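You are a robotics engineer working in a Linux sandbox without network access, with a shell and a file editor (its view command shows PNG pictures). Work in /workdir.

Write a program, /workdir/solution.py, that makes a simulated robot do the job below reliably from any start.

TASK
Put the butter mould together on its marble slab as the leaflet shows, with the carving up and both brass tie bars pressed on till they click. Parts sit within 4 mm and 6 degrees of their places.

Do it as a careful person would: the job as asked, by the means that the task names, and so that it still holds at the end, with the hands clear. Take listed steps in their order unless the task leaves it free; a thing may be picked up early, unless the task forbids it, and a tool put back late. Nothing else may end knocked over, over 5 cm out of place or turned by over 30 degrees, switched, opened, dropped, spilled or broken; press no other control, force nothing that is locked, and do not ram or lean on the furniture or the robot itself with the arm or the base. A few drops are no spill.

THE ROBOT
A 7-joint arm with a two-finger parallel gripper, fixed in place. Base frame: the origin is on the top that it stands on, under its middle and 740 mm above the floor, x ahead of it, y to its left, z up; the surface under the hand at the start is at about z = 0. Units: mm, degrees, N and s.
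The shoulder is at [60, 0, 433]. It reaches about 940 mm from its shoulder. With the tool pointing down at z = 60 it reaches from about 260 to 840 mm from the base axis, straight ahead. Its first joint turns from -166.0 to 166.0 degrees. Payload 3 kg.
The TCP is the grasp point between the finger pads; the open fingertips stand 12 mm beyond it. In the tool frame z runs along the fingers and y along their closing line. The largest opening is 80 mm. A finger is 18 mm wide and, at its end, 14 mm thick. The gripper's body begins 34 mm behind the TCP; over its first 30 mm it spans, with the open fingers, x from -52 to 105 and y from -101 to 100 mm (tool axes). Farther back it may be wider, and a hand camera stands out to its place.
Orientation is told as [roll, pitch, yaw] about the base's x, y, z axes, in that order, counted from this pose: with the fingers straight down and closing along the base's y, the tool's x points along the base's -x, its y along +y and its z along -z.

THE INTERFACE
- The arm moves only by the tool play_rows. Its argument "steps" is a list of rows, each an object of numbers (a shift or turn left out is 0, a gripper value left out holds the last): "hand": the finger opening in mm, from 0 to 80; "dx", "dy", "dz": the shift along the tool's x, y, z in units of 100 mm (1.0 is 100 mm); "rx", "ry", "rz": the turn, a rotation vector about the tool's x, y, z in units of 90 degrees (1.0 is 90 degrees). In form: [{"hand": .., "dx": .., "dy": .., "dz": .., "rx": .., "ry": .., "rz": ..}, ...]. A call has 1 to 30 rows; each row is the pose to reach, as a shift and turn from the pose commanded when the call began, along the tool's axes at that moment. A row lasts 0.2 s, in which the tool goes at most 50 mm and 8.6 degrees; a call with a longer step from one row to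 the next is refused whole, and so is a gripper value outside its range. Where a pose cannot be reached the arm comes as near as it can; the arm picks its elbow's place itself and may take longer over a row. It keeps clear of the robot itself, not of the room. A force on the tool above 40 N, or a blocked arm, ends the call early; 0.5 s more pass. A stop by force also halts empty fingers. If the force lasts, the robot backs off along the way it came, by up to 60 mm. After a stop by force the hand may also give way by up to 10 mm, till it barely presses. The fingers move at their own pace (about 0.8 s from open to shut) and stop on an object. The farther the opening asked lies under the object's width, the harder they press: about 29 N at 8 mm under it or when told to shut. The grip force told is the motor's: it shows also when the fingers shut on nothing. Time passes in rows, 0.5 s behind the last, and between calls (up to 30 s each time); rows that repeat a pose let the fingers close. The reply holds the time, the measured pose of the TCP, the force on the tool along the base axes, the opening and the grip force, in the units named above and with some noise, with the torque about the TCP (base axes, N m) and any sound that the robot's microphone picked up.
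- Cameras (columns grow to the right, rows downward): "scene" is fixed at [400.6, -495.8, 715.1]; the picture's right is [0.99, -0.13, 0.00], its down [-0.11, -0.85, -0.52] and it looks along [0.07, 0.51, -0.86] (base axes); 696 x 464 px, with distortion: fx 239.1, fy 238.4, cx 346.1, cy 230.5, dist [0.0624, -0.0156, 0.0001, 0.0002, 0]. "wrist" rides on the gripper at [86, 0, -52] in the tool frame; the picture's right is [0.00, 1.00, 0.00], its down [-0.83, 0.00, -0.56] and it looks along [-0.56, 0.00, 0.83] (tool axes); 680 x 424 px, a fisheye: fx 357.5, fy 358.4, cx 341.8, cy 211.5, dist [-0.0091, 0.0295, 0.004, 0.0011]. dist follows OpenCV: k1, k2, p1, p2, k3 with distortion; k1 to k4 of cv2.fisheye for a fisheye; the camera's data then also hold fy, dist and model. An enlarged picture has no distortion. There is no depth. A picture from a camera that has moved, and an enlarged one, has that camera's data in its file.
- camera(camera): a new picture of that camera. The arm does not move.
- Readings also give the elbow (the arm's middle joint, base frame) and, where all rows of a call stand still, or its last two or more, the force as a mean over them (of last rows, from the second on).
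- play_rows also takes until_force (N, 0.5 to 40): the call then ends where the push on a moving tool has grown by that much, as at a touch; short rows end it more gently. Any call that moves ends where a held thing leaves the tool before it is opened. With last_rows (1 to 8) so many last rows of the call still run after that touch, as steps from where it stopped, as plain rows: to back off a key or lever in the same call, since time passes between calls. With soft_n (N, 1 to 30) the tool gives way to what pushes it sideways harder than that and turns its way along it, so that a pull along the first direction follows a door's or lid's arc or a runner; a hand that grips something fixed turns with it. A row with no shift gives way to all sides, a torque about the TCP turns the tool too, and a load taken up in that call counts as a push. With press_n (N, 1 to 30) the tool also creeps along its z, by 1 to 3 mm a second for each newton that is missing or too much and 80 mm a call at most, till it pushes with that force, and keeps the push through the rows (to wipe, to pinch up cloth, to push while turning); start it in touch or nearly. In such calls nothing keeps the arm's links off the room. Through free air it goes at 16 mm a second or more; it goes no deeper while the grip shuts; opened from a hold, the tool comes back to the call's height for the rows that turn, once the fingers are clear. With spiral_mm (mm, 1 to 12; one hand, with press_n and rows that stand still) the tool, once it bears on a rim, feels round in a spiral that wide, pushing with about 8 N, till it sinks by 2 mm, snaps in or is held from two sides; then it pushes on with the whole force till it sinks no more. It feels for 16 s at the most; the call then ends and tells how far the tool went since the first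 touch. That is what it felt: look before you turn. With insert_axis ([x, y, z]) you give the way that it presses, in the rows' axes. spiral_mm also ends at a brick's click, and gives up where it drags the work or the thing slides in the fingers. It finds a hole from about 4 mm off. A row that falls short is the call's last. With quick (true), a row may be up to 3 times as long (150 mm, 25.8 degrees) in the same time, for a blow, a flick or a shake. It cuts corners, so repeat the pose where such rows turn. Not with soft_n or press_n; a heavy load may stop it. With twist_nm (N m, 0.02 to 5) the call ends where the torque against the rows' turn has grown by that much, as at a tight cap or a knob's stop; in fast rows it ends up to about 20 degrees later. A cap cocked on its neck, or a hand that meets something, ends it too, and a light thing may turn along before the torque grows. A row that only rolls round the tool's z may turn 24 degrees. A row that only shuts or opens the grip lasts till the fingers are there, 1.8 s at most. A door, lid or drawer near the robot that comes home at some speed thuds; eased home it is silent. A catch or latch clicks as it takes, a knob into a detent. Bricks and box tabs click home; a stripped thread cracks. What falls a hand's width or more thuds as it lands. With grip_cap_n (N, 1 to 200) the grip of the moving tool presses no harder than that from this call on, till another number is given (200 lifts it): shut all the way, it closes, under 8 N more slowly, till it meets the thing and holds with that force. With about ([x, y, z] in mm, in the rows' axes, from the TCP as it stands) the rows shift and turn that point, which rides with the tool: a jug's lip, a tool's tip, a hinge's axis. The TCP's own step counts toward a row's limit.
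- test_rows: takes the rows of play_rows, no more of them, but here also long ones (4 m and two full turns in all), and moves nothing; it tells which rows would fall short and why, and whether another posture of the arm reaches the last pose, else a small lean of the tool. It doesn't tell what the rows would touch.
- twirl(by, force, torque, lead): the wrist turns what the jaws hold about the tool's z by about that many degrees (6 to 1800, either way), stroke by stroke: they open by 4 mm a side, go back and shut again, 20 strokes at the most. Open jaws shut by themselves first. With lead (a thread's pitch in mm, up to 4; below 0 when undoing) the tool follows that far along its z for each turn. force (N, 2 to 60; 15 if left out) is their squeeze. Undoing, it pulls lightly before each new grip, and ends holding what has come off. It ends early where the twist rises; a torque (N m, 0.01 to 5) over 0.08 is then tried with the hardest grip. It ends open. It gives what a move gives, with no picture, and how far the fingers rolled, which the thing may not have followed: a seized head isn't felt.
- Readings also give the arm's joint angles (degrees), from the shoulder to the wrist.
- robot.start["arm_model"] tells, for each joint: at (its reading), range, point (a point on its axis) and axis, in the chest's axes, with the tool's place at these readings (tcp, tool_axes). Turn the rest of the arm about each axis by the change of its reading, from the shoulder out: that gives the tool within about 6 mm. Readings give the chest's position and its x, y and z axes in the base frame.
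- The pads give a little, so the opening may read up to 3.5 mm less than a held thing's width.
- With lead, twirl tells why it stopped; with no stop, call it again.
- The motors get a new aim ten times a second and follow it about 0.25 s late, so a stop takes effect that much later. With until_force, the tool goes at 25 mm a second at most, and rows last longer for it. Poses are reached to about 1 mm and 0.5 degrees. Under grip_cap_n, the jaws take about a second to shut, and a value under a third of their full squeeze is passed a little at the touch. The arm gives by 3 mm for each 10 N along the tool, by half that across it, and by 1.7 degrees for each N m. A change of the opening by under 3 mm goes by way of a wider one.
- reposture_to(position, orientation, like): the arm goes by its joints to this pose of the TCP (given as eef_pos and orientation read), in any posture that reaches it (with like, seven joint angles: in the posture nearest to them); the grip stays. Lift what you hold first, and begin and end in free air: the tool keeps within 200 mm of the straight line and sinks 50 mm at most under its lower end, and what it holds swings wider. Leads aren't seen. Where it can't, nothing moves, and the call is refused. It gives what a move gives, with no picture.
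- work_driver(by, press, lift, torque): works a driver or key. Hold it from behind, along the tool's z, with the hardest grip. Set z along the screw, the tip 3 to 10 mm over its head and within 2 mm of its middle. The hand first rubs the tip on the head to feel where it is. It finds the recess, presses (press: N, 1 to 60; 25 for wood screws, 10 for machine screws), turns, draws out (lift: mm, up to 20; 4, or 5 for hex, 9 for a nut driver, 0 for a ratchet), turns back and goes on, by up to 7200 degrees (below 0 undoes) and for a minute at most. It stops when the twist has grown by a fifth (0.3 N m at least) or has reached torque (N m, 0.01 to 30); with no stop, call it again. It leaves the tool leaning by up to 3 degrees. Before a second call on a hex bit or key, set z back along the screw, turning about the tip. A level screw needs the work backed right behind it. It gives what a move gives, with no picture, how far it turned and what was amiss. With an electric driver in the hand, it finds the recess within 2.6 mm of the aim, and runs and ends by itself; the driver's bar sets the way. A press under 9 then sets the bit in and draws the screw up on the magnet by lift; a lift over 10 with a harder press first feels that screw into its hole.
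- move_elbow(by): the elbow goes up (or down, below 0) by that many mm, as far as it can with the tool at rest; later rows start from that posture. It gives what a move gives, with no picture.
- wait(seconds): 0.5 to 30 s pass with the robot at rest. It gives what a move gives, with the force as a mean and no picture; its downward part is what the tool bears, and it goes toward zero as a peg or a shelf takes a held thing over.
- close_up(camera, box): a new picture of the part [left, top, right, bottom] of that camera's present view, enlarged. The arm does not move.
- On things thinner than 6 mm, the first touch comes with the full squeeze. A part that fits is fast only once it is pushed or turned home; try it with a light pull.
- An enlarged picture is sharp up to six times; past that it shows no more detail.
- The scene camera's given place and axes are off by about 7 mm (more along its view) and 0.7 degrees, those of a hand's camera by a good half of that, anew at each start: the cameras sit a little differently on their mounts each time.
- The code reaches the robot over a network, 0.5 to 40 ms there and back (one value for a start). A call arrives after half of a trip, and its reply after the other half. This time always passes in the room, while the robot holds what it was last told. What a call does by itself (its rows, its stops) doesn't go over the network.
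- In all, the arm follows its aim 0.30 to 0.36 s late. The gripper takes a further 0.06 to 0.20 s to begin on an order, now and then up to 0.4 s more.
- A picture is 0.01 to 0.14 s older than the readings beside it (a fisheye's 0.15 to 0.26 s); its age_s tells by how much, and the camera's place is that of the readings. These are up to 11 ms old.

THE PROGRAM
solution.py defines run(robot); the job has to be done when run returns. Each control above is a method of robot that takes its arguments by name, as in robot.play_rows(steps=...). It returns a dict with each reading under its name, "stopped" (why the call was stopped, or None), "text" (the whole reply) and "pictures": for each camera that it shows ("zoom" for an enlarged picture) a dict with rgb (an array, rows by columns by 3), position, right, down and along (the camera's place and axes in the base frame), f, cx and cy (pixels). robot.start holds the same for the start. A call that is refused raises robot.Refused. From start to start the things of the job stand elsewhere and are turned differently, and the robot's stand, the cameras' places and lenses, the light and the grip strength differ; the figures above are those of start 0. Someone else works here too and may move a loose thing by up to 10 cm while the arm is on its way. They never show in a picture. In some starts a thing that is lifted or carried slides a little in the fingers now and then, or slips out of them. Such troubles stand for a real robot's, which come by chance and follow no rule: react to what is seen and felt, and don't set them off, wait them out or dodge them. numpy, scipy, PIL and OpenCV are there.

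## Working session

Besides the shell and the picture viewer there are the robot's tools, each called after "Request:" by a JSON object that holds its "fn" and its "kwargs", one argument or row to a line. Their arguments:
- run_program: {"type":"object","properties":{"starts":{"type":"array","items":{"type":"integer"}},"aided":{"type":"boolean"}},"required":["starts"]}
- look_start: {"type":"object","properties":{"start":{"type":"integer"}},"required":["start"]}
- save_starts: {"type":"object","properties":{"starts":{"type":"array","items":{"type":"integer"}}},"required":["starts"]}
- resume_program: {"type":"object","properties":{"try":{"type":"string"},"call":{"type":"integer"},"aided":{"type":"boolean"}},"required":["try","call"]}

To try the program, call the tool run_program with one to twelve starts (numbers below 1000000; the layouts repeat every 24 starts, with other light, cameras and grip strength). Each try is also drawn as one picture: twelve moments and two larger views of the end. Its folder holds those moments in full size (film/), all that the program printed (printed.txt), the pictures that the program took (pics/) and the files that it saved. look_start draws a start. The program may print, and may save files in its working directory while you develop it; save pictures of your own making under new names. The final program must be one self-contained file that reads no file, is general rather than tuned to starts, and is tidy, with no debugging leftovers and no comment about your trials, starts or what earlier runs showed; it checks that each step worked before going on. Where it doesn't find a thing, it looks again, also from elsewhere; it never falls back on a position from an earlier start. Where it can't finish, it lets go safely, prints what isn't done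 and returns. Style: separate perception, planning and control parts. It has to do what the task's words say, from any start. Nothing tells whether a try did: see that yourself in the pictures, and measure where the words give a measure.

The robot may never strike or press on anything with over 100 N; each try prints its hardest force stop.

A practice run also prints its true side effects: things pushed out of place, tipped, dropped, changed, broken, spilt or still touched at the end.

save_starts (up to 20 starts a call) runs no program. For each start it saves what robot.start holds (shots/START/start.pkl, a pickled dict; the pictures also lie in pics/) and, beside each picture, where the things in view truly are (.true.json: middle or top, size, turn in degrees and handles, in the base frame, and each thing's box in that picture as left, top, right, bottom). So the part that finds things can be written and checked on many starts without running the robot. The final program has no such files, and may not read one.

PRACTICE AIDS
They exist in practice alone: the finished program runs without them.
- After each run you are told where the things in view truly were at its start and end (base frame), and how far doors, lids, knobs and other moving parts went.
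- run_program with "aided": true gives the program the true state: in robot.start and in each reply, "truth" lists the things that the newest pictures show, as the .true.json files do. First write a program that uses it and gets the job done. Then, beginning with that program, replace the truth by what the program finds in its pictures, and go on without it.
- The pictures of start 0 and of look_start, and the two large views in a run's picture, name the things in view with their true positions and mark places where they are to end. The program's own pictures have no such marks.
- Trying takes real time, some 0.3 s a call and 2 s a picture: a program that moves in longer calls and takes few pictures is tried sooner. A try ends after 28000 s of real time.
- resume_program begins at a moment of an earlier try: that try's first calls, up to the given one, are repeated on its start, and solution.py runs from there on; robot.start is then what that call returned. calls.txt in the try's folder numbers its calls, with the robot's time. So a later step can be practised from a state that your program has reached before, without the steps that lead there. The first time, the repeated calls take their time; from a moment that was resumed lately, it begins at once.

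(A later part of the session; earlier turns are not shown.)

```bash
cd /workdir && cat src/c_vision.py
```

```text
# ======================================================================================
# Perception: pictures, colours and edge matching
# ======================================================================================


class Lens:
    """What is learnt about one camera during the job: its mounting error and its colour cast."""

    def __init__(self):
        self.mount = np.zeros(6)
        self.table = np.log([84.0, 96.0, 82.0])

    def learn_table(self, views):
        logs = np.log(np.concatenate([view.rgb[::4, ::4].reshape(-1, 3) for view in views]) + 4)
        green = (logs[:, 0] < logs[:, 1] - 0.04) & (logs[:, 2] < logs[:, 1] + 0.02)
        if green.any():
            level = np.median(logs[green, 1])
            self.table = level + np.median(logs[green] - logs[green, 1:2], axis=0)


class View:
    """One picture with its camera."""

    def __init__(self, picture, lens, covers=()):
        self.lens = lens
        self.covers = list(covers)
        self.rgb = cv2.GaussianBlur(np.asarray(picture["rgb"], np.float32), (0, 0), 0.7)
        self.height, self.width = self.rgb.shape[:2]
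        self.focal = np.array([picture["f"], picture.get("fy", picture["f"])], float)
        self.centre = np.array([picture["cx"], picture["cy"]], float)
        self.fisheye = np.array(picture["dist"], float) if picture.get("model") == "fisheye" else None
        left, _, right = np.linalg.svd(np.column_stack([picture["right"], picture["down"], picture["along"]]))
        self.given = shift(*picture["position"])
        self.given[:3, :3] = left @ right

    def behind(self, blocks):
        """The same view with more things in the way."""
        view = copy.copy(self)
        view.covers = self.covers + list(blocks)
        return view

    def pose(self, mount=None):
        return self.given @ nudge(self.lens.mount if mount is None else mount)

    def eye(self):
        return self.pose()[:3, 3]

    def project(self, points, mount=None):
        local = transform(inverse(self.pose(mount)), points)
        depth = np.maximum(local[..., 2:], 1e-3)
        if self.fisheye is None:
            return self.centre + self.focal * local[..., :2] / depth
        radius = np.maximum(np.linalg.norm(local[..., :2], axis=-1, keepdims=True), 1e-6)
        return self.centre + self.focal * local[..., :2] * (self.bend(np.arctan2(radius, depth)) / radius)

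    def bend(self, angle):
        return angle * np.polyval(np.r_[self.fisheye[::-1], 1], angle * angle)

    def rays(self, pixels):
        """The directions in which pixels of a fisheye picture look."""
        flat, angles = (pixels - self.centre) / self.focal, np.linspace(0, 1.4, 100)
        angle = np.interp(np.linalg.norm(flat, axis=-1, keepdims=True), self.bend(angles), angles)
        return np.concatenate([np.sin(angle) * unit(flat), np.cos(angle)], axis=-1) @ self.pose()[:3, :3].T

    def contains(self, pixels, border=2.0):
        return ((pixels >= border) & (pixels <= np.array([self.width, self.height]) - 1 - border)).all(axis=-1)

    def sees(self, points, blocks=(), margin=1.0):
        seen = self.contains(self.project(points))
        eye = self.eye()
        for block in itertools.chain(self.covers, blocks):
            seen &= ~block.hides(eye, points, margin)
        return seen

    def colours(self, pixels):
        """The colours at a two-dimensional array of pixel places."""
        return cv2.remap(self.rgb, pixels.astype(np.float32), None, cv2.INTER_LINEAR, borderMode=cv2.BORDER_REPLICATE)


def ramp(value, low, high):
    return np.clip((value - low) / (high - low), 0, 1)


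def likeness(material, colours, lens):
    """How much (0 to 1) the colours look like a material, judged against the green of the table."""
    red, light, blue = np.moveaxis(np.log(colours + 4) - lens.table.astype(np.float32), -1, 0)
    red, blue = red - light, blue - light
    glare = ramp(np.maximum(colours[..., 0], colours[..., 1]), 235, 250)
    if material == "table":
        return ramp(red, 0.11, 0.06) * ramp(blue, -0.2, -0.12) * (1 - glare)
    if material == "marble":
        return ramp(red, 0.04, 0.1) * ramp(red, 0.28, 0.22) * ramp(blue, 0.0, 0.06)
    if material == "paper":
        return ramp(red, 0.07, 0.11) * ramp(red, 0.28, 0.22) * ramp(blue, -0.08, -0.02) * ramp(light, -0.1, 0.2)
    if material == "brass":
        return ramp(red, 0.0, 0.1) * ramp(blue, -0.16, -0.26)
    if material == "dark wood":
        return ramp(red, 0.18, 0.26) * ramp(red + 2 * blue, 0.05, 0.35) * ramp(light, 0.25, -0.05)
    wood = np.maximum(ramp(red, 0.18, 0.26), glare * ramp(blue, 0.12, 0.05)) * ramp(blue, -0.3, -0.2)
    return wood * ramp(light, -0.1, 0.2) if material == "light wood" else wood


class EdgeProbe:
    """How strongly a picture changes along a line across each visible edge point of a part."""

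    STEP = 0.5

    def __init__(self, view, shape, pose, reach, blocks=()):
        self.view = view
        eye = transform(inverse(pose), view.eye())
        lines = [self._edges(shape, eye, view.focal[0]), self._rods(shape, eye)]
        lines += [self._knob(*shape.knob, eye)] if shape.knob else []
        points, along, across, outline = (np.concatenate(part) for part in zip(*lines))
        keep = view.sees(transform(pose, points), blocks)
        self.points, self.outline = points[keep], outline[keep]
        self.count = len(self.points)
        if not self.count:
            return

        self.pixels = view.project(transform(pose, self.points))
        tangent = unit(view.project(transform(pose, self.points + along[keep])) - self.pixels)
        outward = view.project(transform(pose, self.points + across[keep])) - self.pixels
        self.normals = tangent[:, ::-1] * (-1, 1)
        self.scale = (self.normals * outward).sum(axis=1)
        self.normals *= np.sign(self.scale)[:, None]
        self.scale = np.abs(self.scale)
        self._measure(shape.material, tangent, reach)

    @staticmethod
    def _edges(shape, eye, focal):
        """The edges that face the eye: points, directions, outward directions, and which are on the outline."""
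        points, along, face, other = np.moveaxis(shape.edges, 1, 0)
        sight = unit(eye - points)
        facing = np.stack([(face * sight).sum(axis=1), (other * sight).sum(axis=1)])
        outline, drawn = facing.min(axis=0) <= 0, (face == other).all(axis=1)
        across = unit(np.cross(along, sight))
        across *= np.sign((across * (face + other)).sum(axis=1, keepdims=True) + 1e-9)
        keep = (facing.max(axis=0) > 0) & (np.abs((along * sight).sum(axis=1)) < 0.95)
        keep &= ~((facing > 1 / shape.size[2]) & (facing < 0.06)).any(axis=0)
        keep &= ~drawn | (focal * facing[0] > 2.2 * np.linalg.norm(eye - points, axis=1))
        for block in shape.blocks:
            keep &= ~block.hides(eye, points, -0.2)
        rounded = shape.rounding * (np.where(outline[:, None], across, unit(face + other)) - face - other)
        return (points + rounded * ~drawn[:, None])[keep], along[keep], across[keep], outline[keep]

    @staticmethod
    def _rods(shape, eye):
        """The same for both flanks of the rods."""
        rods = shape.rods[np.abs(unit(eye - shape.rods[:, :3])[:, 2]) < 0.97]
        across = unit(np.cross(UP, eye - rods[:, :3]))
        rods, across = np.r_[rods, rods], np.r_[across, -across]
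        return rods[:, :3] + rods[:, 3:] * across, np.tile(UP, (len(rods), 1)), across, np.ones(len(rods), bool)

    @staticmethod
    def _knob(height, radius, half_height, eye):
        """The same for the outline of a knob."""
        radii = np.array([radius, radius, half_height])
        sight = (eye - height * UP) / radii
        first = unit(np.cross(sight, (0.6, 0.8, 0)))
        angles = np.linspace(0, 2 * np.pi, 48, endpoint=False)[:, None]
        ring = np.cos(angles) * first + np.sin(angles) * np.cross(unit(sight), first)
        rim = sight / (sight @ sight) + np.sqrt(1 - 1 / (sight @ sight)) * ring
        return height * UP + rim * radii, unit(np.cross(sight, ring) * radii), unit(rim / radii), np.ones(48, bool)

    def _measure(self, material, tangent, reach):
        """Edge strength (0 to 1) over the offsets, in pixels; the part's colour must lie just inside."""
        self.half = int(np.ceil((reach * self.scale.max() + 4) / self.STEP))
        self.offsets = np.arange(-self.half, self.half + 1) * self.STEP
        line = self.pixels[:, None] + self.offsets[:, None] * self.normals[:, None]
        colours = np.mean([self.view.colours(line + k * (self.scale[:, None] * tangent)[:, None])
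                           for k in np.linspace(-0.8, 0.8, 5)], axis=0)
        change = ndimage.gaussian_filter1d(colours, 1.5, axis=1, order=1) / self.STEP
        grey = change.mean(axis=2, keepdims=True)
        self.change = np.linalg.norm(grey + 2.5 * (change - grey), axis=2) / np.sqrt(3)
        contrast = self.change / (20 + np.median(colours.mean(axis=2), axis=1, keepdims=True))
        like = likeness(material, colours, self.view.lens)
        self.strength = contrast ** 2 / (contrast ** 2 + 0.02 ** 2) * (0.25 + 0.75 * np.roll(like, 5, axis=1))
        self.bounding = 1 - 0.4 * self.outline[:, None] * np.roll(like, -5, axis=1)
        self.strength *= self.view.contains(line)
        self.peaks = (self.change >= np.roll(self.change, 1, axis=1)) & (self.change > np.roll(self.change, -1, axis=1))
        self.peaks[:, :2] = self.peaks[:, -2:] = False

    def displacement(self, pose, mount=None):
        """How far, in pixels, each edge point lies along its line when the part has this pose."""
        return ((self.view.project(transform(pose, self.points), mount) - self.pixels) * self.normals).sum(axis=1)

    def votes(self, trials, slope, weights, slack):
        """For each trial step of the pose, the weighted sum of the edge strengths near where it puts the points."""
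        width = int(2 * slack * np.median(self.scale) / self.STEP) | 1
        ridge = ndimage.maximum_filter1d(self.strength * self.peaks * self.bounding, width, axis=1)
        ridge = ndimage.uniform_filter1d(ridge, width, axis=1) * weights[:, None]
        return sum(line.take(np.rint(trials @ rate / self.STEP).astype(int) + self.half, mode="clip")
                   for line, rate in zip(ridge, slope))

    def match(self, displacement, tolerance):
        """The offset and the strength of the best edge near each displacement."""
        spread = np.maximum(tolerance * self.scale, 1.0)[:, None]
        merit = self.peaks * self.strength * np.sqrt(self.change)
        merit = merit * np.exp(-0.5 * ((self.offsets - displacement[:, None]) / spread) ** 2)
        rows, best = np.arange(self.count), np.clip(merit.argmax(axis=1), 1, 2 * self.half - 1)
        before, here, after = (self.change[rows, best + k] for k in (-1, 0, 1))
        fraction = np.clip(0.5 * (before - after) / np.minimum(before - 2 * here + after, -1e-6), -1, 1)
        found = self.offsets[best] + fraction * self.STEP
        near = np.clip(1 - ((found - displacement) / (2 * spread[:, 0])) ** 2, 0, 1) ** 2
        return found, self.strength[rows, best] * self.peaks[rows, best] * near


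def slopes(function, size):
    """The value of a function at zero and its derivatives there."""
    value = function(np.zeros(size))
    return value, np.stack([(function(0.01 * step) - value) / 0.01 for step in np.eye(size)], axis=-1)


@dataclass
class Fit:
    pose: np.ndarray
    support: float = 0.0        # share of the visible edge points that found an edge in the pictures
    count: int = 0              # visible edge points
    doubt: float = np.inf       # how far the part's corners could be off, given the edges that were found
    merit: float = 0.0          # like `support`, but with the rare edges counting more


def make_probes(views, shape, pose, reach, blocks):
    members, probes = [(shape, np.eye(4))] + shape.members, []
    for index, (member, seat) in enumerate(members):
        others = [block for other, place in members[:index] + members[index + 1:]
                  for block in moved(other.blocks, pose @ place)]
        for view in views:
            probes.append(EdgeProbe(view, member, pose @ seat, reach, list(blocks) + others))
            probes[-1].points = transform(seat, probes[-1].points)
    return [probe for probe in probes if probe.count]


def levers(shape):
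    """How far a part's ends move for one unit of each of three shifts and three turns."""
    return np.r_[1, 1, 1, np.full(3, np.radians(shape.size[0] / 2))]


def rarity(rates):
    """Weights that let the few edge points at a part's ends hold their own against the many along its sides."""
    spread = sum(rate.T @ rate for rate in rates) + 4 * np.eye(rates[0].shape[1])
    return [np.einsum("ni,ij,nj->n", rate, np.linalg.inv(spread), rate) for rate in rates]


def search_pose(shape, pose, views, ranges, blocks=(), pivot=np.eye(4)):
    """The pose, within `ranges` (three shifts and three turns about `pivot`), whose edges get the most votes."""
    ranges = np.array(ranges, float)
    travel = ranges * levers(shape)
    probes = make_probes(views, shape, pose, np.linalg.norm(travel[:3]) + travel[3:].max(), blocks)
    if not probes:
        return pose
    step = max(0.8, (np.prod(2 * travel[travel > 0]) / 6000) ** (1 / np.count_nonzero(travel)))
    axes = [np.linspace(-r, r, 2 * int(np.ceil(t / step)) + 1) for r, t in zip(ranges, travel)]
    trials = np.stack(np.meshgrid(*axes), axis=-1).reshape(-1, 6).astype(np.float32)
    rates = [slopes(lambda twist: probe.displacement(nudged(pose, twist, pivot)), 6)[1] for probe in probes]
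    weights = rarity([(rate / np.outer(probe.scale, levers(shape)))[:, travel > 0] for probe, rate in zip(probes, rates)])
    votes = sum(probe.votes(trials, np.float32(rate), weight, 0.6 * step)
                for probe, rate, weight in zip(probes, rates, weights))
    votes = votes * (1 - 0.03 * np.linalg.norm(trials / np.maximum(ranges, 1e-6), axis=1))
    return nudged(pose, trials[votes.argmax()], pivot)


def refine_pose(shape, pose, views, freedom, blocks=(), pivot=np.eye(4)):
    """Pulls the model's edges onto the pictures' edges; `freedom` is the expected error of each coordinate."""
    probes = make_probes(views, shape, pose, 4.0, blocks)
    if not probes:
        return Fit(pose)
    stiffness = np.diag(1 / np.maximum(np.array(freedom, float), 1e-3) ** 2)
    total = np.zeros(6)
    for tolerance in (1.5, 1.0, 0.7, 0.5, 0.4, 0.4):
        normal, pull, weights, rates = stiffness.copy(), -stiffness @ total, [], []
        for probe in probes:
            value, slope = slopes(lambda twist: probe.displacement(nudged(pose, twist, pivot)), 6)
            found, weight = probe.match(value, tolerance)
            weights.append(weight)
            rates.append(slope[:, :3] / probe.scale[:, None])
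            weight = weight * np.where(probe.outline, 1.0, 0.5) / (1.0 + (0.7 * probe.scale) ** 2)
            normal += slope.T @ (slope * weight[:, None])
            pull += slope.T @ (weight * (found - value))
        twist = np.linalg.solve(normal, pull)
        pose, total = nudged(pose, twist, pivot), total + twist
    doubt = np.sqrt(np.diag(np.linalg.inv(normal))) * levers(shape)
    weights = np.concatenate(weights)
    merit = np.average(weights, weights=np.concatenate(rarity(rates)))
    return Fit(pose, weights.mean(), len(weights), doubt.max(), merit)


def fit_lying(shape, pose, views, reach, blocks=()):
    """Locates a thing whose height and tilt are known."""
    swing = min(20.0, 0.7 * np.degrees(reach / (shape.size[0] / 2)))
    level = shape.middle() @ turn(*-rotation_vector(pose))
    pose = search_pose(shape, pose, views, (reach, reach, 0, 0, 0, swing), blocks, level)
    return refine_pose(shape, pose, views, (10, 10, 0, 0, 0, 10), blocks, level)


def calibrate_mount(slab_pose, views, blocks=()):
    """Finds the slab's pose, and the camera's mounting error, from views of the slab from several sides."""
    lens = views[0].lens
    stiffness = np.diag(1 / np.array([20, 20, 10, 4, 4, 8, 0.5, 0.5, 0.5]) ** 2)
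    planar = [0, 1, 5]

    def displacement(probe, step):
        twist = np.zeros(6)
        twist[planar] = step[:3]
        return probe.displacement(slab_pose @ nudge(twist), lens.mount + step[3:])

    for tolerance in (2.0, 1.0, 0.6, 0.5, 0.5):
        normal, pull = stiffness.copy(), -stiffness @ np.r_[0, 0, 0, lens.mount]
        weights = []
        for view in views:
            guess = slab_pose
            if tolerance > 0.9:
                guess = search_pose(SLAB, guess, [view], (7 * tolerance, 7 * tolerance, 0, 0, 0, 2), blocks)
                guess = refine_pose(SLAB, guess, [view], (5, 5, 8, 0, 0, 2), blocks).pose
            for probe in make_probes([view], SLAB, guess, 4.0, blocks):
                found, weight = probe.match(np.zeros(probe.count), min(tolerance, 1.0))
                weights.append(weight)
                weight = weight * np.where(probe.outline, 1.0, 0.3) / (1.0 + (0.7 * probe.scale) ** 2)
                value, slope = slopes(lambda step: displacement(probe, step), 9)
                normal += slope.T @ (slope * weight[:, None])
                pull += slope.T @ (weight * (found - value))
        step = np.linalg.solve(normal, pull)
        slab_pose = slab_pose @ flat_pose(step[0], step[1], 0, step[2])
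        lens.mount = lens.mount + step[3:]
    weights = np.concatenate(weights)
    return Fit(slab_pose, float(weights.mean()), len(weights), 0.0)
```

```bash
cd /workdir && cat src/ca_fallen.py; cat t7.py t10.py t11.py dev_reg.py; ls runs | tail -30
```

```text
# ======================================================================================
# Perception: parts that may lie in any way
# ======================================================================================


class Clues:
    """What one view tells about a part that is sought near a place.

    The picture is redrawn without distortion, at one pixel to the mm at that place.
    """

    RADIUS = 250

    def __init__(self, view, place, material, things):
        eye = view.eye()
        along = unit(place - eye)
        right = unit(np.cross(view.pose()[:3, 1], along))
        camera = shift(*eye)
        camera[:3, :3] = np.column_stack([right, np.cross(along, right), along])
        self.eye, self.focal, self.back = eye, np.linalg.norm(place - eye), inverse(camera)

        line = np.arange(-self.RADIUS, self.RADIUS) / self.focal
        ends = transform(camera, np.stack(np.meshgrid(line, line, [1.0]), axis=-1)[:, :, 0])
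        pixels = view.project(ends)
        colours = view.colours(pixels)
        depth, alike = self._known(ends[::2, ::2], view.covers, material, things)
        self.depth = cv2.resize(depth, pixels.shape[:2], interpolation=cv2.INTER_NEAREST) * view.contains(pixels)
        like = likeness(material, colours, view.lens)
        self.fill = like * (1 - 0.7 * cv2.resize(alike, pixels.shape[:2])) - (1 - like)
        self.edges = self._edges(colours)
        self.maps = None

    def _known(self, ends, covers, material, things):
        """The depth of the known things, and where they have a colour like the part's."""
        depth, alike = np.full(ends.shape[:2], 2000.0), np.zeros(ends.shape[:2])
        blocks = [(block, False) for block in covers]
        blocks += [(block, thing.shape.material.split()[-1] in material)
                   for thing in things for block in thing.blocks()]
        for block, similar in blocks:
            entry = block.entry(self.eye, ends, 1.0)
            alike[entry < depth] = similar
            depth = np.minimum(depth, entry)
        return depth.astype(np.float32), alike.astype(np.float32)

    @staticmethod
    def _edges(colours):
        """Edge strength (0 to 1), and its product with the cosine and the sine of twice the edge normal's angle."""
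        grey = colours.mean(axis=2, keepdims=True)
        vivid = (grey + 2.5 * (colours - grey)) / np.sqrt(3)
        down, across = np.gradient(vivid, axis=(0, 1)) / (20 + cv2.blur(grey, (9, 9)))[..., None]
        terms = np.dstack([across ** 2 + down ** 2, across ** 2 - down ** 2, 2 * across * down])
        terms = cv2.GaussianBlur(terms.reshape(*colours.shape[:2], 3, 3).sum(axis=3), (0, 0), 0.8)
        return terms / (terms[..., :1] + 0.025 ** 2)

    def focus(self, blur):
        """Sets how far off, in pixels, an edge may be and still count."""
        edges = cv2.GaussianBlur(self.edges, (0, 0), blur)
        fill = cv2.GaussianBlur(self.fill, (0, 0), blur) - 0.5 * edges[..., 0]
        self.maps = np.dstack([self.depth, fill, edges[..., 1:] * np.hypot(1, blur / 2)]).astype(np.float32)

    def project(self, poses, points):
        """Pixels and depths of a part's points, for many poses."""
        poses = (self.back @ poses).astype(np.float32)
        local = points.astype(np.float32) @ poses[:, :3, :3].swapaxes(1, 2) + poses[:, None, :3, 3]
        local[..., :2] = local[..., :2] * (np.float32(self.focal) / local[..., 2:]) + self.RADIUS
        return local

    def read(self, spots):
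        """The maps at some pixels; zero where the spots are hidden."""
        values = cv2.remap(self.maps, np.ascontiguousarray(spots[..., :2]), None, cv2.INTER_NEAREST)
        return values[..., 1:] * (values[..., :1] + 4 > spots[..., 2:])

    def score(self, poses, half, inner):
        """How well the part's colour fills its outline and edges lie along those of its main block."""
        fill = self.read(self.project(poses, inner))[..., 0].mean(axis=1)
        sides = [(axis, np.insert(signs, axis, 0)) for axis in range(3) for signs in rectangle(2, 2)]
        ends = np.array([(signs + way * np.eye(3)[axis]) * half for way in (-1, 1) for axis, signs in sides])
        first, second = np.split(self.project(poses, ends), 2, axis=1)
        eyes = np.einsum("nji,nj->ni", poses[:, :3, :3], self.eye - poses[:, :3, 3])
        facing = np.stack([(eyes * signs > half).any(axis=1) for _, signs in sides], axis=1)
        shares = np.linspace(0.08, 0.92, 8, dtype=np.float32)[:, None]
        spots = first[:, :, None] + shares * (second - first)[:, :, None]
        found = self.read(spots.reshape(len(poses), -1, 3)).reshape(spots.shape).mean(axis=2)
        x, y = np.moveaxis(second - first, -1, 0)[:2]
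        length = np.hypot(x, y) + 1e-3
        along = ((y * y - x * x) * found[..., 1] - 2 * x * y * found[..., 2]) / length
        return 0.6 * fill + (along * facing).sum(axis=1) / (length * facing).sum(axis=1).clip(1)


class Hunt:
    """Searches all the ways in which a part could lie near a place, among the known things."""

    REACH = 190
    INSET = 2.5

    def __init__(self, shape, place, views, things):
        self.shape, self.place = shape, place
        self.clues = [Clues(view, place, shape.material, things) for view in views]
        self.half = np.array(shape.size) / 2
        self.random = np.random.default_rng(0)
        blocks = [Box(np.eye(4), self.half)] + moved(shape.blocks[1:] if shape.knob else [], inverse(shape.middle()))
        self.inner = np.concatenate([self._grid(block) for block in blocks])

        line = np.arange(-Clues.RADIUS, Clues.RADIUS, 2.0)
        ground = np.stack(np.meshgrid(place[0] + line, place[1] + line, [0.0], indexing="ij"), axis=-1)[:, :, 0]
        self.ground = np.zeros(ground.shape[:2] + (2,))     # how low a part can sink, and how high it can rest
        for thing in things:
            for block in thing.blocks():
                top = 1e5 * (1 - block.entry(place * (1, 1, 0) + 1e5 * UP, ground))
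                sink = np.minimum(top, STAND_FLOOR) if thing.shape is STAND else top
                self.ground = np.maximum(self.ground, np.dstack([sink, top]))

    def _grid(self, block):
        lines = [np.linspace(-1, 1, int(half / 11) + 2) * (half - self.INSET) for half in block.half]
        return transform(block.pose, list(itertools.product(*lines)))

    def gaps(self, poses):
        """For each pose, the heights of its inner points over the ground."""
        points = self.inner @ poses[:, :3, :3].swapaxes(1, 2) + poses[:, None, :3, 3]
        cells = ((points[..., :2] - self.place[:2] + Clues.RADIUS + 1) / 2).astype(int).clip(0, len(self.ground) - 1)
        return points[..., 2:] - self.ground[cells[..., 0], cells[..., 1]] - self.INSET

    def scores(self, poses):
        """Poses are those of the part's middle.  It can neither sink into things nor hang in the air."""
        scores = []
        for some in np.array_split(poses, len(poses) // 2000 + 1):
            gaps = self.gaps(some)
            sunk, hanging = ramp(-gaps[..., 0], 1, 6).mean(axis=1), ramp(gaps[..., 1].min(axis=1), 5, 40)
            scores.append(np.mean([clues.score(some, self.half, self.inner) for clues in self.clues], axis=0)
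                          - 1.5 * sunk - 0.5 * hanging)
        return np.concatenate(scores)

    def seeds(self, count):
        """Random resting poses whose middles show the part's colour."""
        poses = np.tile(np.eye(4), (count, 1, 1))
        leans = self.random.normal(0, 20, (count, 3)) * (self.random.random((count, 1)) < 0.4)
        spins = np.outer(self.random.uniform(0, 360, count), UP)
        headings = np.array(HEADINGS)[self.random.integers(len(HEADINGS), size=count), :3, :3]
        poses[:, :3, :3] = (Rotation.from_rotvec(spins, degrees=True) * Rotation.from_rotvec(leans, degrees=True)
                            ).as_matrix() @ headings

        spots = self.place * (1, 1, 0) + self.random.uniform((-self.REACH, -self.REACH, 3), (self.REACH, self.REACH, 110),
                                                             (30000, 3))
        fill = np.mean([clues.read(clues.project(np.eye(4)[None], spots))[0, :, 0] for clues in self.clues], axis=0)
        odds = np.exp(7 * fill)
        poses[:, :2, 3] = spots[self.random.choice(len(spots), count, p=odds / odds.sum()), :2]
        gaps = self.gaps(poses)
        share = self.random.choice([0.0, 0.15], count)
        rests = np.sort(gaps, axis=1)[np.arange(count), (share * gaps.shape[1]).astype(int)]
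        poses[:, 2, 3] = -np.where(self.random.random(count) < 0.3, rests[:, 0], rests[:, 1])
        return poses

    def climb(self, poses, rounds, tries, strides):
        """Improves each pose by random steps, half of which keep its height and its tilt."""
        scores, rows = self.scores(poses), np.arange(len(poses))
        levers = np.sqrt(self.half @ self.half - self.half ** 2) + (20 if self.shape.knob else 0)
        for _ in range(rounds):
            trials = np.repeat(poses, tries, axis=0)
            steps = self.random.normal(size=(len(trials), 6)) * np.exp(self.random.uniform(*np.log(strides), (len(trials), 1)))
            spins = np.einsum("nij,nj->ni", trials[:, :3, :3], steps[:, 3:] / levers)
            steps[::2, 2] = spins[::2, :2] = 0
            trials[:, :3, 3] += steps[:, :3]
            trials[:, :3, :3] = Rotation.from_rotvec(spins).as_matrix() @ trials[:, :3, :3]
            merits = self.scores(trials).reshape(len(poses), tries)
            best = rows * tries + merits.argmax(axis=1)
            poses = np.where((merits.max(axis=1) > scores)[:, None, None], trials[best], poses)
            scores = np.maximum(scores, merits.max(axis=1))
        return poses, scores

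    def distinct(self, poses, scores, count):
        """The best poses that differ from each other in the room that they take up."""
        forms = np.c_[poses[:, :3, 3], (poses[:, :3, :3] * self.half @ poses[:, :3, :3].swapaxes(1, 2)).reshape(-1, 9)]
        if self.shape.knob:
            forms = np.c_[forms, 20 * poses[:, :3, 2]]
        chosen, left = [], np.argsort(-scores)
        while len(left) and len(chosen) < count:
            chosen.append(left[0])
            left = left[np.linalg.norm(forms[left] - forms[left[0]], axis=1) > 8]
        return poses[chosen]

    def best(self, count):
        """The likeliest poses of the part."""
        for clues in self.clues:
            clues.focus(3.0)
        poses = self.seeds(30000)
        poses = self.distinct(poses, self.scores(poses), 200)
        poses = self.distinct(*self.climb(poses, 14, 12, (1.5, 10)), 30)
        for clues in self.clues:
            clues.focus(1.2)
        return self.distinct(*self.climb(poses, 20, 24, (0.4, 5)), count) @ inverse(self.shape.middle())
from dev import *
L=load_looks(sys.argv[1]); ims=[]
for l in L:
    if int(sys.argv[2])<=l['n']<=int(sys.argv[3]):
        v=view_of(l); sc,h=scene_of(l); print(l['n'],l['by'][-2:],l['tool'][:3,3])
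        im=None
        for t in sc.parts: im=draw(v,t.shape,t.pose,im)
        ims.append(im)
montage(ims,'v/a.png',2)
from dev import *
L=load_looks(sys.argv[1]); c=np.array(eval(sys.argv[4])); ims=[]; R=int(sys.argv[5]) if len(sys.argv)>5 else 70
for l in L:
    if int(sys.argv[2])<=l['n']<=int(sys.argv[3]):
        v=view_of(l); q=v.project(c).astype(int); x,y=np.clip(q-R,0,(680-2*R,424-2*R))
        im=np.array(Image.open(l['file']+'.png').convert('RGB'))
        ims.append(cv2.resize(im[y:y+2*R,x:x+2*R],(420,420),interpolation=cv2.INTER_CUBIC)); print(l['n'],v.eye())
montage(ims,'v/a.png',3)
from dev_reg import *
ims=[]
for a in sys.argv[1:]:
    run,n=a.split(':'); l=[l for l in load_looks('runs/'+run) if l['n']==int(n)][0]
    sc,h=scene_of(l); v=view_of(l)
    if h is None:
        t=min(sc.loose(),key=lambda p:min(b.distance(transform(l['tool'],(0,0,85))) for b in p.blocks())); p0=t.pose; f=sc.fit(t,[v],8); t.pose=f.pose
    else: t=h; p0=t.pose; sc.locate_held(t,l['tool'],[v])
    tr=truth_of(l,t); print(a,t.shape.name,'step',(inverse(p0)@t.pose)[:3,3],'err',t.pose[:3,:3].T@(centre(t)-tr['centre']),'tilt',tr.get('tilt'))
    im=draw(v,t.shape,t.pose,blocks=sc.obstacles(t) if h is None else ()); q=v.project(t.middle()).astype(int); x=np.clip(q[0]-160,0,360)
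    ims.append(im[:,x:x+320])
montage(ims,'v/a.png',4)
"""hover fits and held fits against the truth, from recorded looks"""
from dev import *
from multiprocessing import Pool
TN={'side board':'grooved side board','end board':'dark end board','tie bar':'brass tie bar'}
def centre(t): return transform(t.pose,(0,0,37)) if t.shape is PRESS else t.middle()
def truth_of(l,t):
    c=[x for x in l['truth'] or [] if x['name']==TN.get(t.shape.name,t.shape.name)]
    return min(c,key=lambda x:np.linalg.norm(centre(t)-x['centre']),default=None)
def one(run):
    out=[]
    try: L=load_looks(run)
    except Exception as e: return out
    for i,l in enumerate(L):
        if 'file' not in l or not l['truth']: continue
        sc,h=scene_of(l); v=view_of(l)
        if 'sight' in l['by'] and sc.loose():
            t=min(sc.loose(),key=lambda p:min(b.distance(transform(l['tool'],(0,0,85))) for b in p.blocks())); kind='hover'
            tr=truth_of(l,t)
            if tr is None or np.linalg.norm(centre(t)-tr['centre'])>9: continue
            f=sc.fit(t,[v],8); ok=f.support>sc.SUPPORT and f.doubt<2.5; t.pose=f.pose; info='s%.2f d%.1f'%(f.support,f.doubt)
        elif 'look_at_held' in l['by'] and h is not None:
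            t=h; kind='held'; tr=truth_of(l,t)
            if tr is None or np.linalg.norm(centre(t)-tr['centre'])>40: continue
            ok=sc.locate_held(t,l['tool'],[v]); info=''
        else: continue
        e=centre(t)-tr['centre']; out.append((run[5:],l['n'],kind,t.shape.name,ok,t.pose[:3,:3].T@e,info))
    return out
if __name__=='__main__':
    runs=[r for p in sys.argv[2:] for r in sorted(glob.glob('runs/'+p)) if os.path.exists(r+'/looks.pkl')]
    with Pool(2) as p: R=sum(p.map(one,runs,1),[])
    pickle.dump(R,open(sys.argv[1],'wb'))
    for kind in ('hover','held'):
        for n in sorted({r[3] for r in R}):
            E=np.array([r[5] for r in R if r[2]==kind and r[3]==n and r[4]]); N=sum(r[2]==kind and r[3]==n for r in R)
            if len(E): print(kind,n,N,'fail',N-len(E),'rms',np.sqrt((E**2).mean(0)).round(1),'>3.5:',(np.linalg.norm(E,axis=1)>3.5).sum())
    for r in R:
        if (not r[4] or np.linalg.norm(r[5])>4) and '023_start20' not in r[0]: print(*r[:5],r[5].round(1),r[6])
018_start4
018_start5
018_start6
018_start7
018_start8
019_start1
019_start11
019_start19
019_start2
019_start3
019_start6
020_start0
020_start11
020_start4
020_start7
021_start14
021_start15
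021_start16
021_start7
022_start7
023_start10
023_start14
023_start15
023_start16
023_start17
023_start18
023_start20
023_start21
023_start22
023_start23
```

```bash
cd /workdir && grep -h "heard" runs/0{18,19,20,21,23}*/log.txt | sed 's/.*heard/heard/' | cut -c1-70 | sort | uniq -c | sort -rn | head; echo; grep -c "press_home" runs/0{18,19,20,21,23}*/log.txt | grep -v ":0" ; grep -h "press_home" runs/0{18,19,20,21,23}*/log.txt | sed 's/.*press_home/press_home/' | sort | uniq -c; grep -h -A12 "insert(P(\[.*76. \]" runs/019_start1/log.txt | cut -c1-200 | head -40
```

```text
     14 heard: snap | stopped in row 6: F, as far along as the tool got
     11 heard: snap | stopped in row 7: F, as far along as the tool got
      9 heard: thud
      7 heard: snap | stopped in row 3: it sank and bears again, or is held fr
      2 heard: thud | stopped in row 9: the held thing left the tool; the comm
      2 heard: thud | stopped in row 12: the held thing left the tool; the com
      2 heard: snap | stopped in row 9: F, as far along as the tool got
      2 heard: snap
      1 heard: thud | stopped in row 19: the held thing left the tool; the com
      1 heard: thud | stopped in row 15: the held thing left the tool; the com

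runs/019_start1/log.txt:1
runs/019_start19/log.txt:1
runs/019_start2/log.txt:2
runs/020_start11/log.txt:2
runs/020_start4/log.txt:1
runs/021_start14/log.txt:1
runs/023_start16/log.txt:1
runs/023_start17/log.txt:1
runs/023_start20/log.txt:4
runs/023_start23/log.txt:2
      6 press_home(carved plate)
      5 press_home(end board)
      2 press_home(side board)
      3 press_home(tie bar)
```

```bash
cd /workdir && grep -h -B8 -A6 "press_home(tie bar)" runs/0{19,20,21,23}*/log.txt | cut -c1-170 | head -60; echo ======; grep -h -B4 -A3 "heard: snap" runs/019_start1/log.txt runs/019_start3/log.txt | cut -c1-200 | head -40; echo; grep -h -B2 "press_home(carved plate)\|press_home(end board)" runs/0{19,20,21,23}*/log.txt | grep seating | cut -c1-120
```

```text
     mould -> True [ 0.7  0.5 -0. ] z0.9 sup 0.76 n683 d0.1
     tie bar -> True [-0.4 -0.  -0.1  0.1 -0.1 -0.1] sup 0.96 n73 d0.9
     mould -> True [-0.3  0.1  0. ] z0.7 sup 0.71 n635 d0.1
#391 t769 insert(P([75.  0. 76.] -90))
     lower -> -3.9 [-2.2  0. ]
   #393 play_rows pos [447.3, 126.2, 95.8] op 15.9: heard: snap | stopped in row 7: F, as far along as the tool got
     lower -> -0.0 [-0.4 -0.1]
     lower -> -3.6 [-2.   0.2]
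#396 t781 press_home(tie bar)
     lower -> -0.2 [-0.5 -0.3]
     lower -> 0.1 [-0.4  0.1]
#403 t797 take(G(butter press at [ 243.7 -274.5] grip [ 0.  0. 62.] [ -0.  -0. -90.] roll 0))
     butter press -> True [ 0.6  0.3 -0.   0.   0.   0.4] sup 0.82 n249 d0.2
#414 t820 line_up(P([ 0.  0. 40.] 180))
     butter press -> True [-0.4  1.4 -0.5  0.4 -0.2  0.1] sup 0.77 n232 d0.3
--
     mould -> True [0.2 0.  0. ] z-0.5 sup 0.67 n1765 d0.1
     seating [ 0.5 -0.1  0.6 -2.2  0.1 -0.4] sup 0.61 n302 d0.6
     mould -> True [-0.2  0.  -0. ] z-0.3 sup 0.66 n1854 d0.1
     seating [ 1.   0.9 -0.   0.2 -0.9 -0.3] sup 0.70 n213 d0.3
     mould -> True [ 0.  -0.1  0. ] z-0.4 sup 0.65 n1985 d0.1
     seating [0. 0. 0. 0. 0. 0.] sup 0.00 n0 dinf
     mould -> True [-0.2  0.  -0. ] z-0.5 sup 0.62 n1773 d0.1
     seating [-0.5  1.4 -0.3  2.6  0.2  0. ] sup 0.91 n295 d0.5
#459 t787 press_home(tie bar)
     lower -> 1.5 [-0.5 -0.1]
     lower -> 1.3 [ 0.4 -0.1]
#465 t808 withdraw()
The butter mould is put together.
END calls 469 t 812.0 cpu 88
--
     lower -> -0.3 [ 0.6 -0.5]
#347 t559 feel_in()
   #348 play_rows pos [230.6, 547.6, 101.8] op 15.6: the tool went since the first touch: [-7.3, -5.6, -1.3]
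     lower -> 6.1 [-6.2  4.9]
#349 t571 feel_in()
   #350 play_rows pos [227.8, 542.8, 92.8] op 15.6: the tool went since the first touch: [-1.7, -5.4, -8.4] | stopped in row 3: it sank and bears again, or is held from t
     lower -> -2.0 [-8.6 10. ]
     lower -> -2.2 [-8.5 10.2]
#354 t590 press_home(tie bar)
     lower -> -0.3 [-0.3 -0.1]
     lower -> -0.8 [-0.4 -0.2]
#360 t604 take(G(butter press at [315.8 259.7] grip [ 0.  0. 62.] [0. 0. 0.] roll 0))
     butter press -> True [ 1.1 -1.4 -0.  -0.   0.  -0.4] sup 0.78 n216 d0.2
     FORCED DROP butter press at [317.  260.  121.6] room 42 tilt [3.7 3.1 0. ]
Trying again: the butter press slipped out of the fingers
======
     tie bar -> True [-0.   0.1 -0.1 -0.  -0.1 -0.1] sup 0.93 n81 d0.7
     mould -> True [-0.1  0.1 -0. ] z0.4 sup 0.72 n692 d0.1
#398 t714 insert(P([75.  0. 76.] -90))
     lower -> -4.1 [0.1 0.3]
   #400 play_rows pos [311.1, 295.2, 90.6] op 16.0: heard: snap | stopped in row 6: F, as far along as the tool got
     lower -> -1.1 [-0.5 -0.4]
     lower -> -1.1 [-0.5 -0.4]
     mould -> True [ 0.3 -0.2 -0.1] z0.1 sup 0.74 n714 d0.1
--
     mould -> True [-0.1 -0.2 -0.1] z0.5 sup 0.72 n511 d0.2
#441 t782 insert(P([-75.   0.  76.] -90))
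     lower -> -3.8 [ 0.3 -0.1]
     lower -> 4.2 [-2.4 -0.2]
   #444 play_rows pos [187.6, 209.9, 95.0] op 15.9: heard: snap
     lower -> -0.1 [-1.1 -0.2]
     mould -> True [-0.2  0.1 -0. ] z0.7 sup 0.75 n542 d0.2
     seating [ 0.6 -0.3  0.1 -0.1 -0.2 -0.1] sup 0.85 n122 d0.7
--
     tie bar -> True [ 0.4  0.3 -0.5 -0.2  0.2  0. ] sup 0.89 n50 d1.0
     mould -> True [ 0.1 -0.3 -0. ] z-0.4 sup 0.70 n743 d0.1
#314 t502 insert(P([75.  0. 76.] -90))
     lower -> -4.2 [-0.2 -0.2]
   #316 play_rows pos [331.2, 226.8, 91.7] op 15.7: heard: snap | stopped in row 6: F, as far along as the tool got
     lower -> 0.2 [ 0.2 -0.6]
     lower -> 0.2 [ 0.2 -0.7]
     mould -> True [0.3 0.3 0.1] z-0.2 sup 0.70 n773 d0.1
--
     tie bar -> True [-0.8 -0.   0.   0.1  0.3  0.5] sup 0.93 n44 d1.0
     mould -> True [-0.6 -1.3 -0.1] z-0.0 sup 0.57 n796 d0.1
#345 t554 insert(P([-75.   0.  76.] 90))
     lower -> -3.0 [ 0.7 -0.7]
   #347 play_rows pos [480.6, 221.0, 92.2] op 15.9: heard: snap | stopped in row 6: F, as far along as the tool got
     lower -> 0.3 [ 0.  -0.5]
     lower -> 0.2 [ 0.1 -0.5]
     mould -> True [ 0.5  1.3 -0. ] z0.9 sup 0.60 n840 d0.1

     seating [-0.6 -0.1 -0.6  0.1 -1.  -0.3] sup 0.32 n128 d1.3
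     seating [-0.2 -0.2  2.2  0.2  0.3  0.3] sup 0.10 n124 d1.4
```

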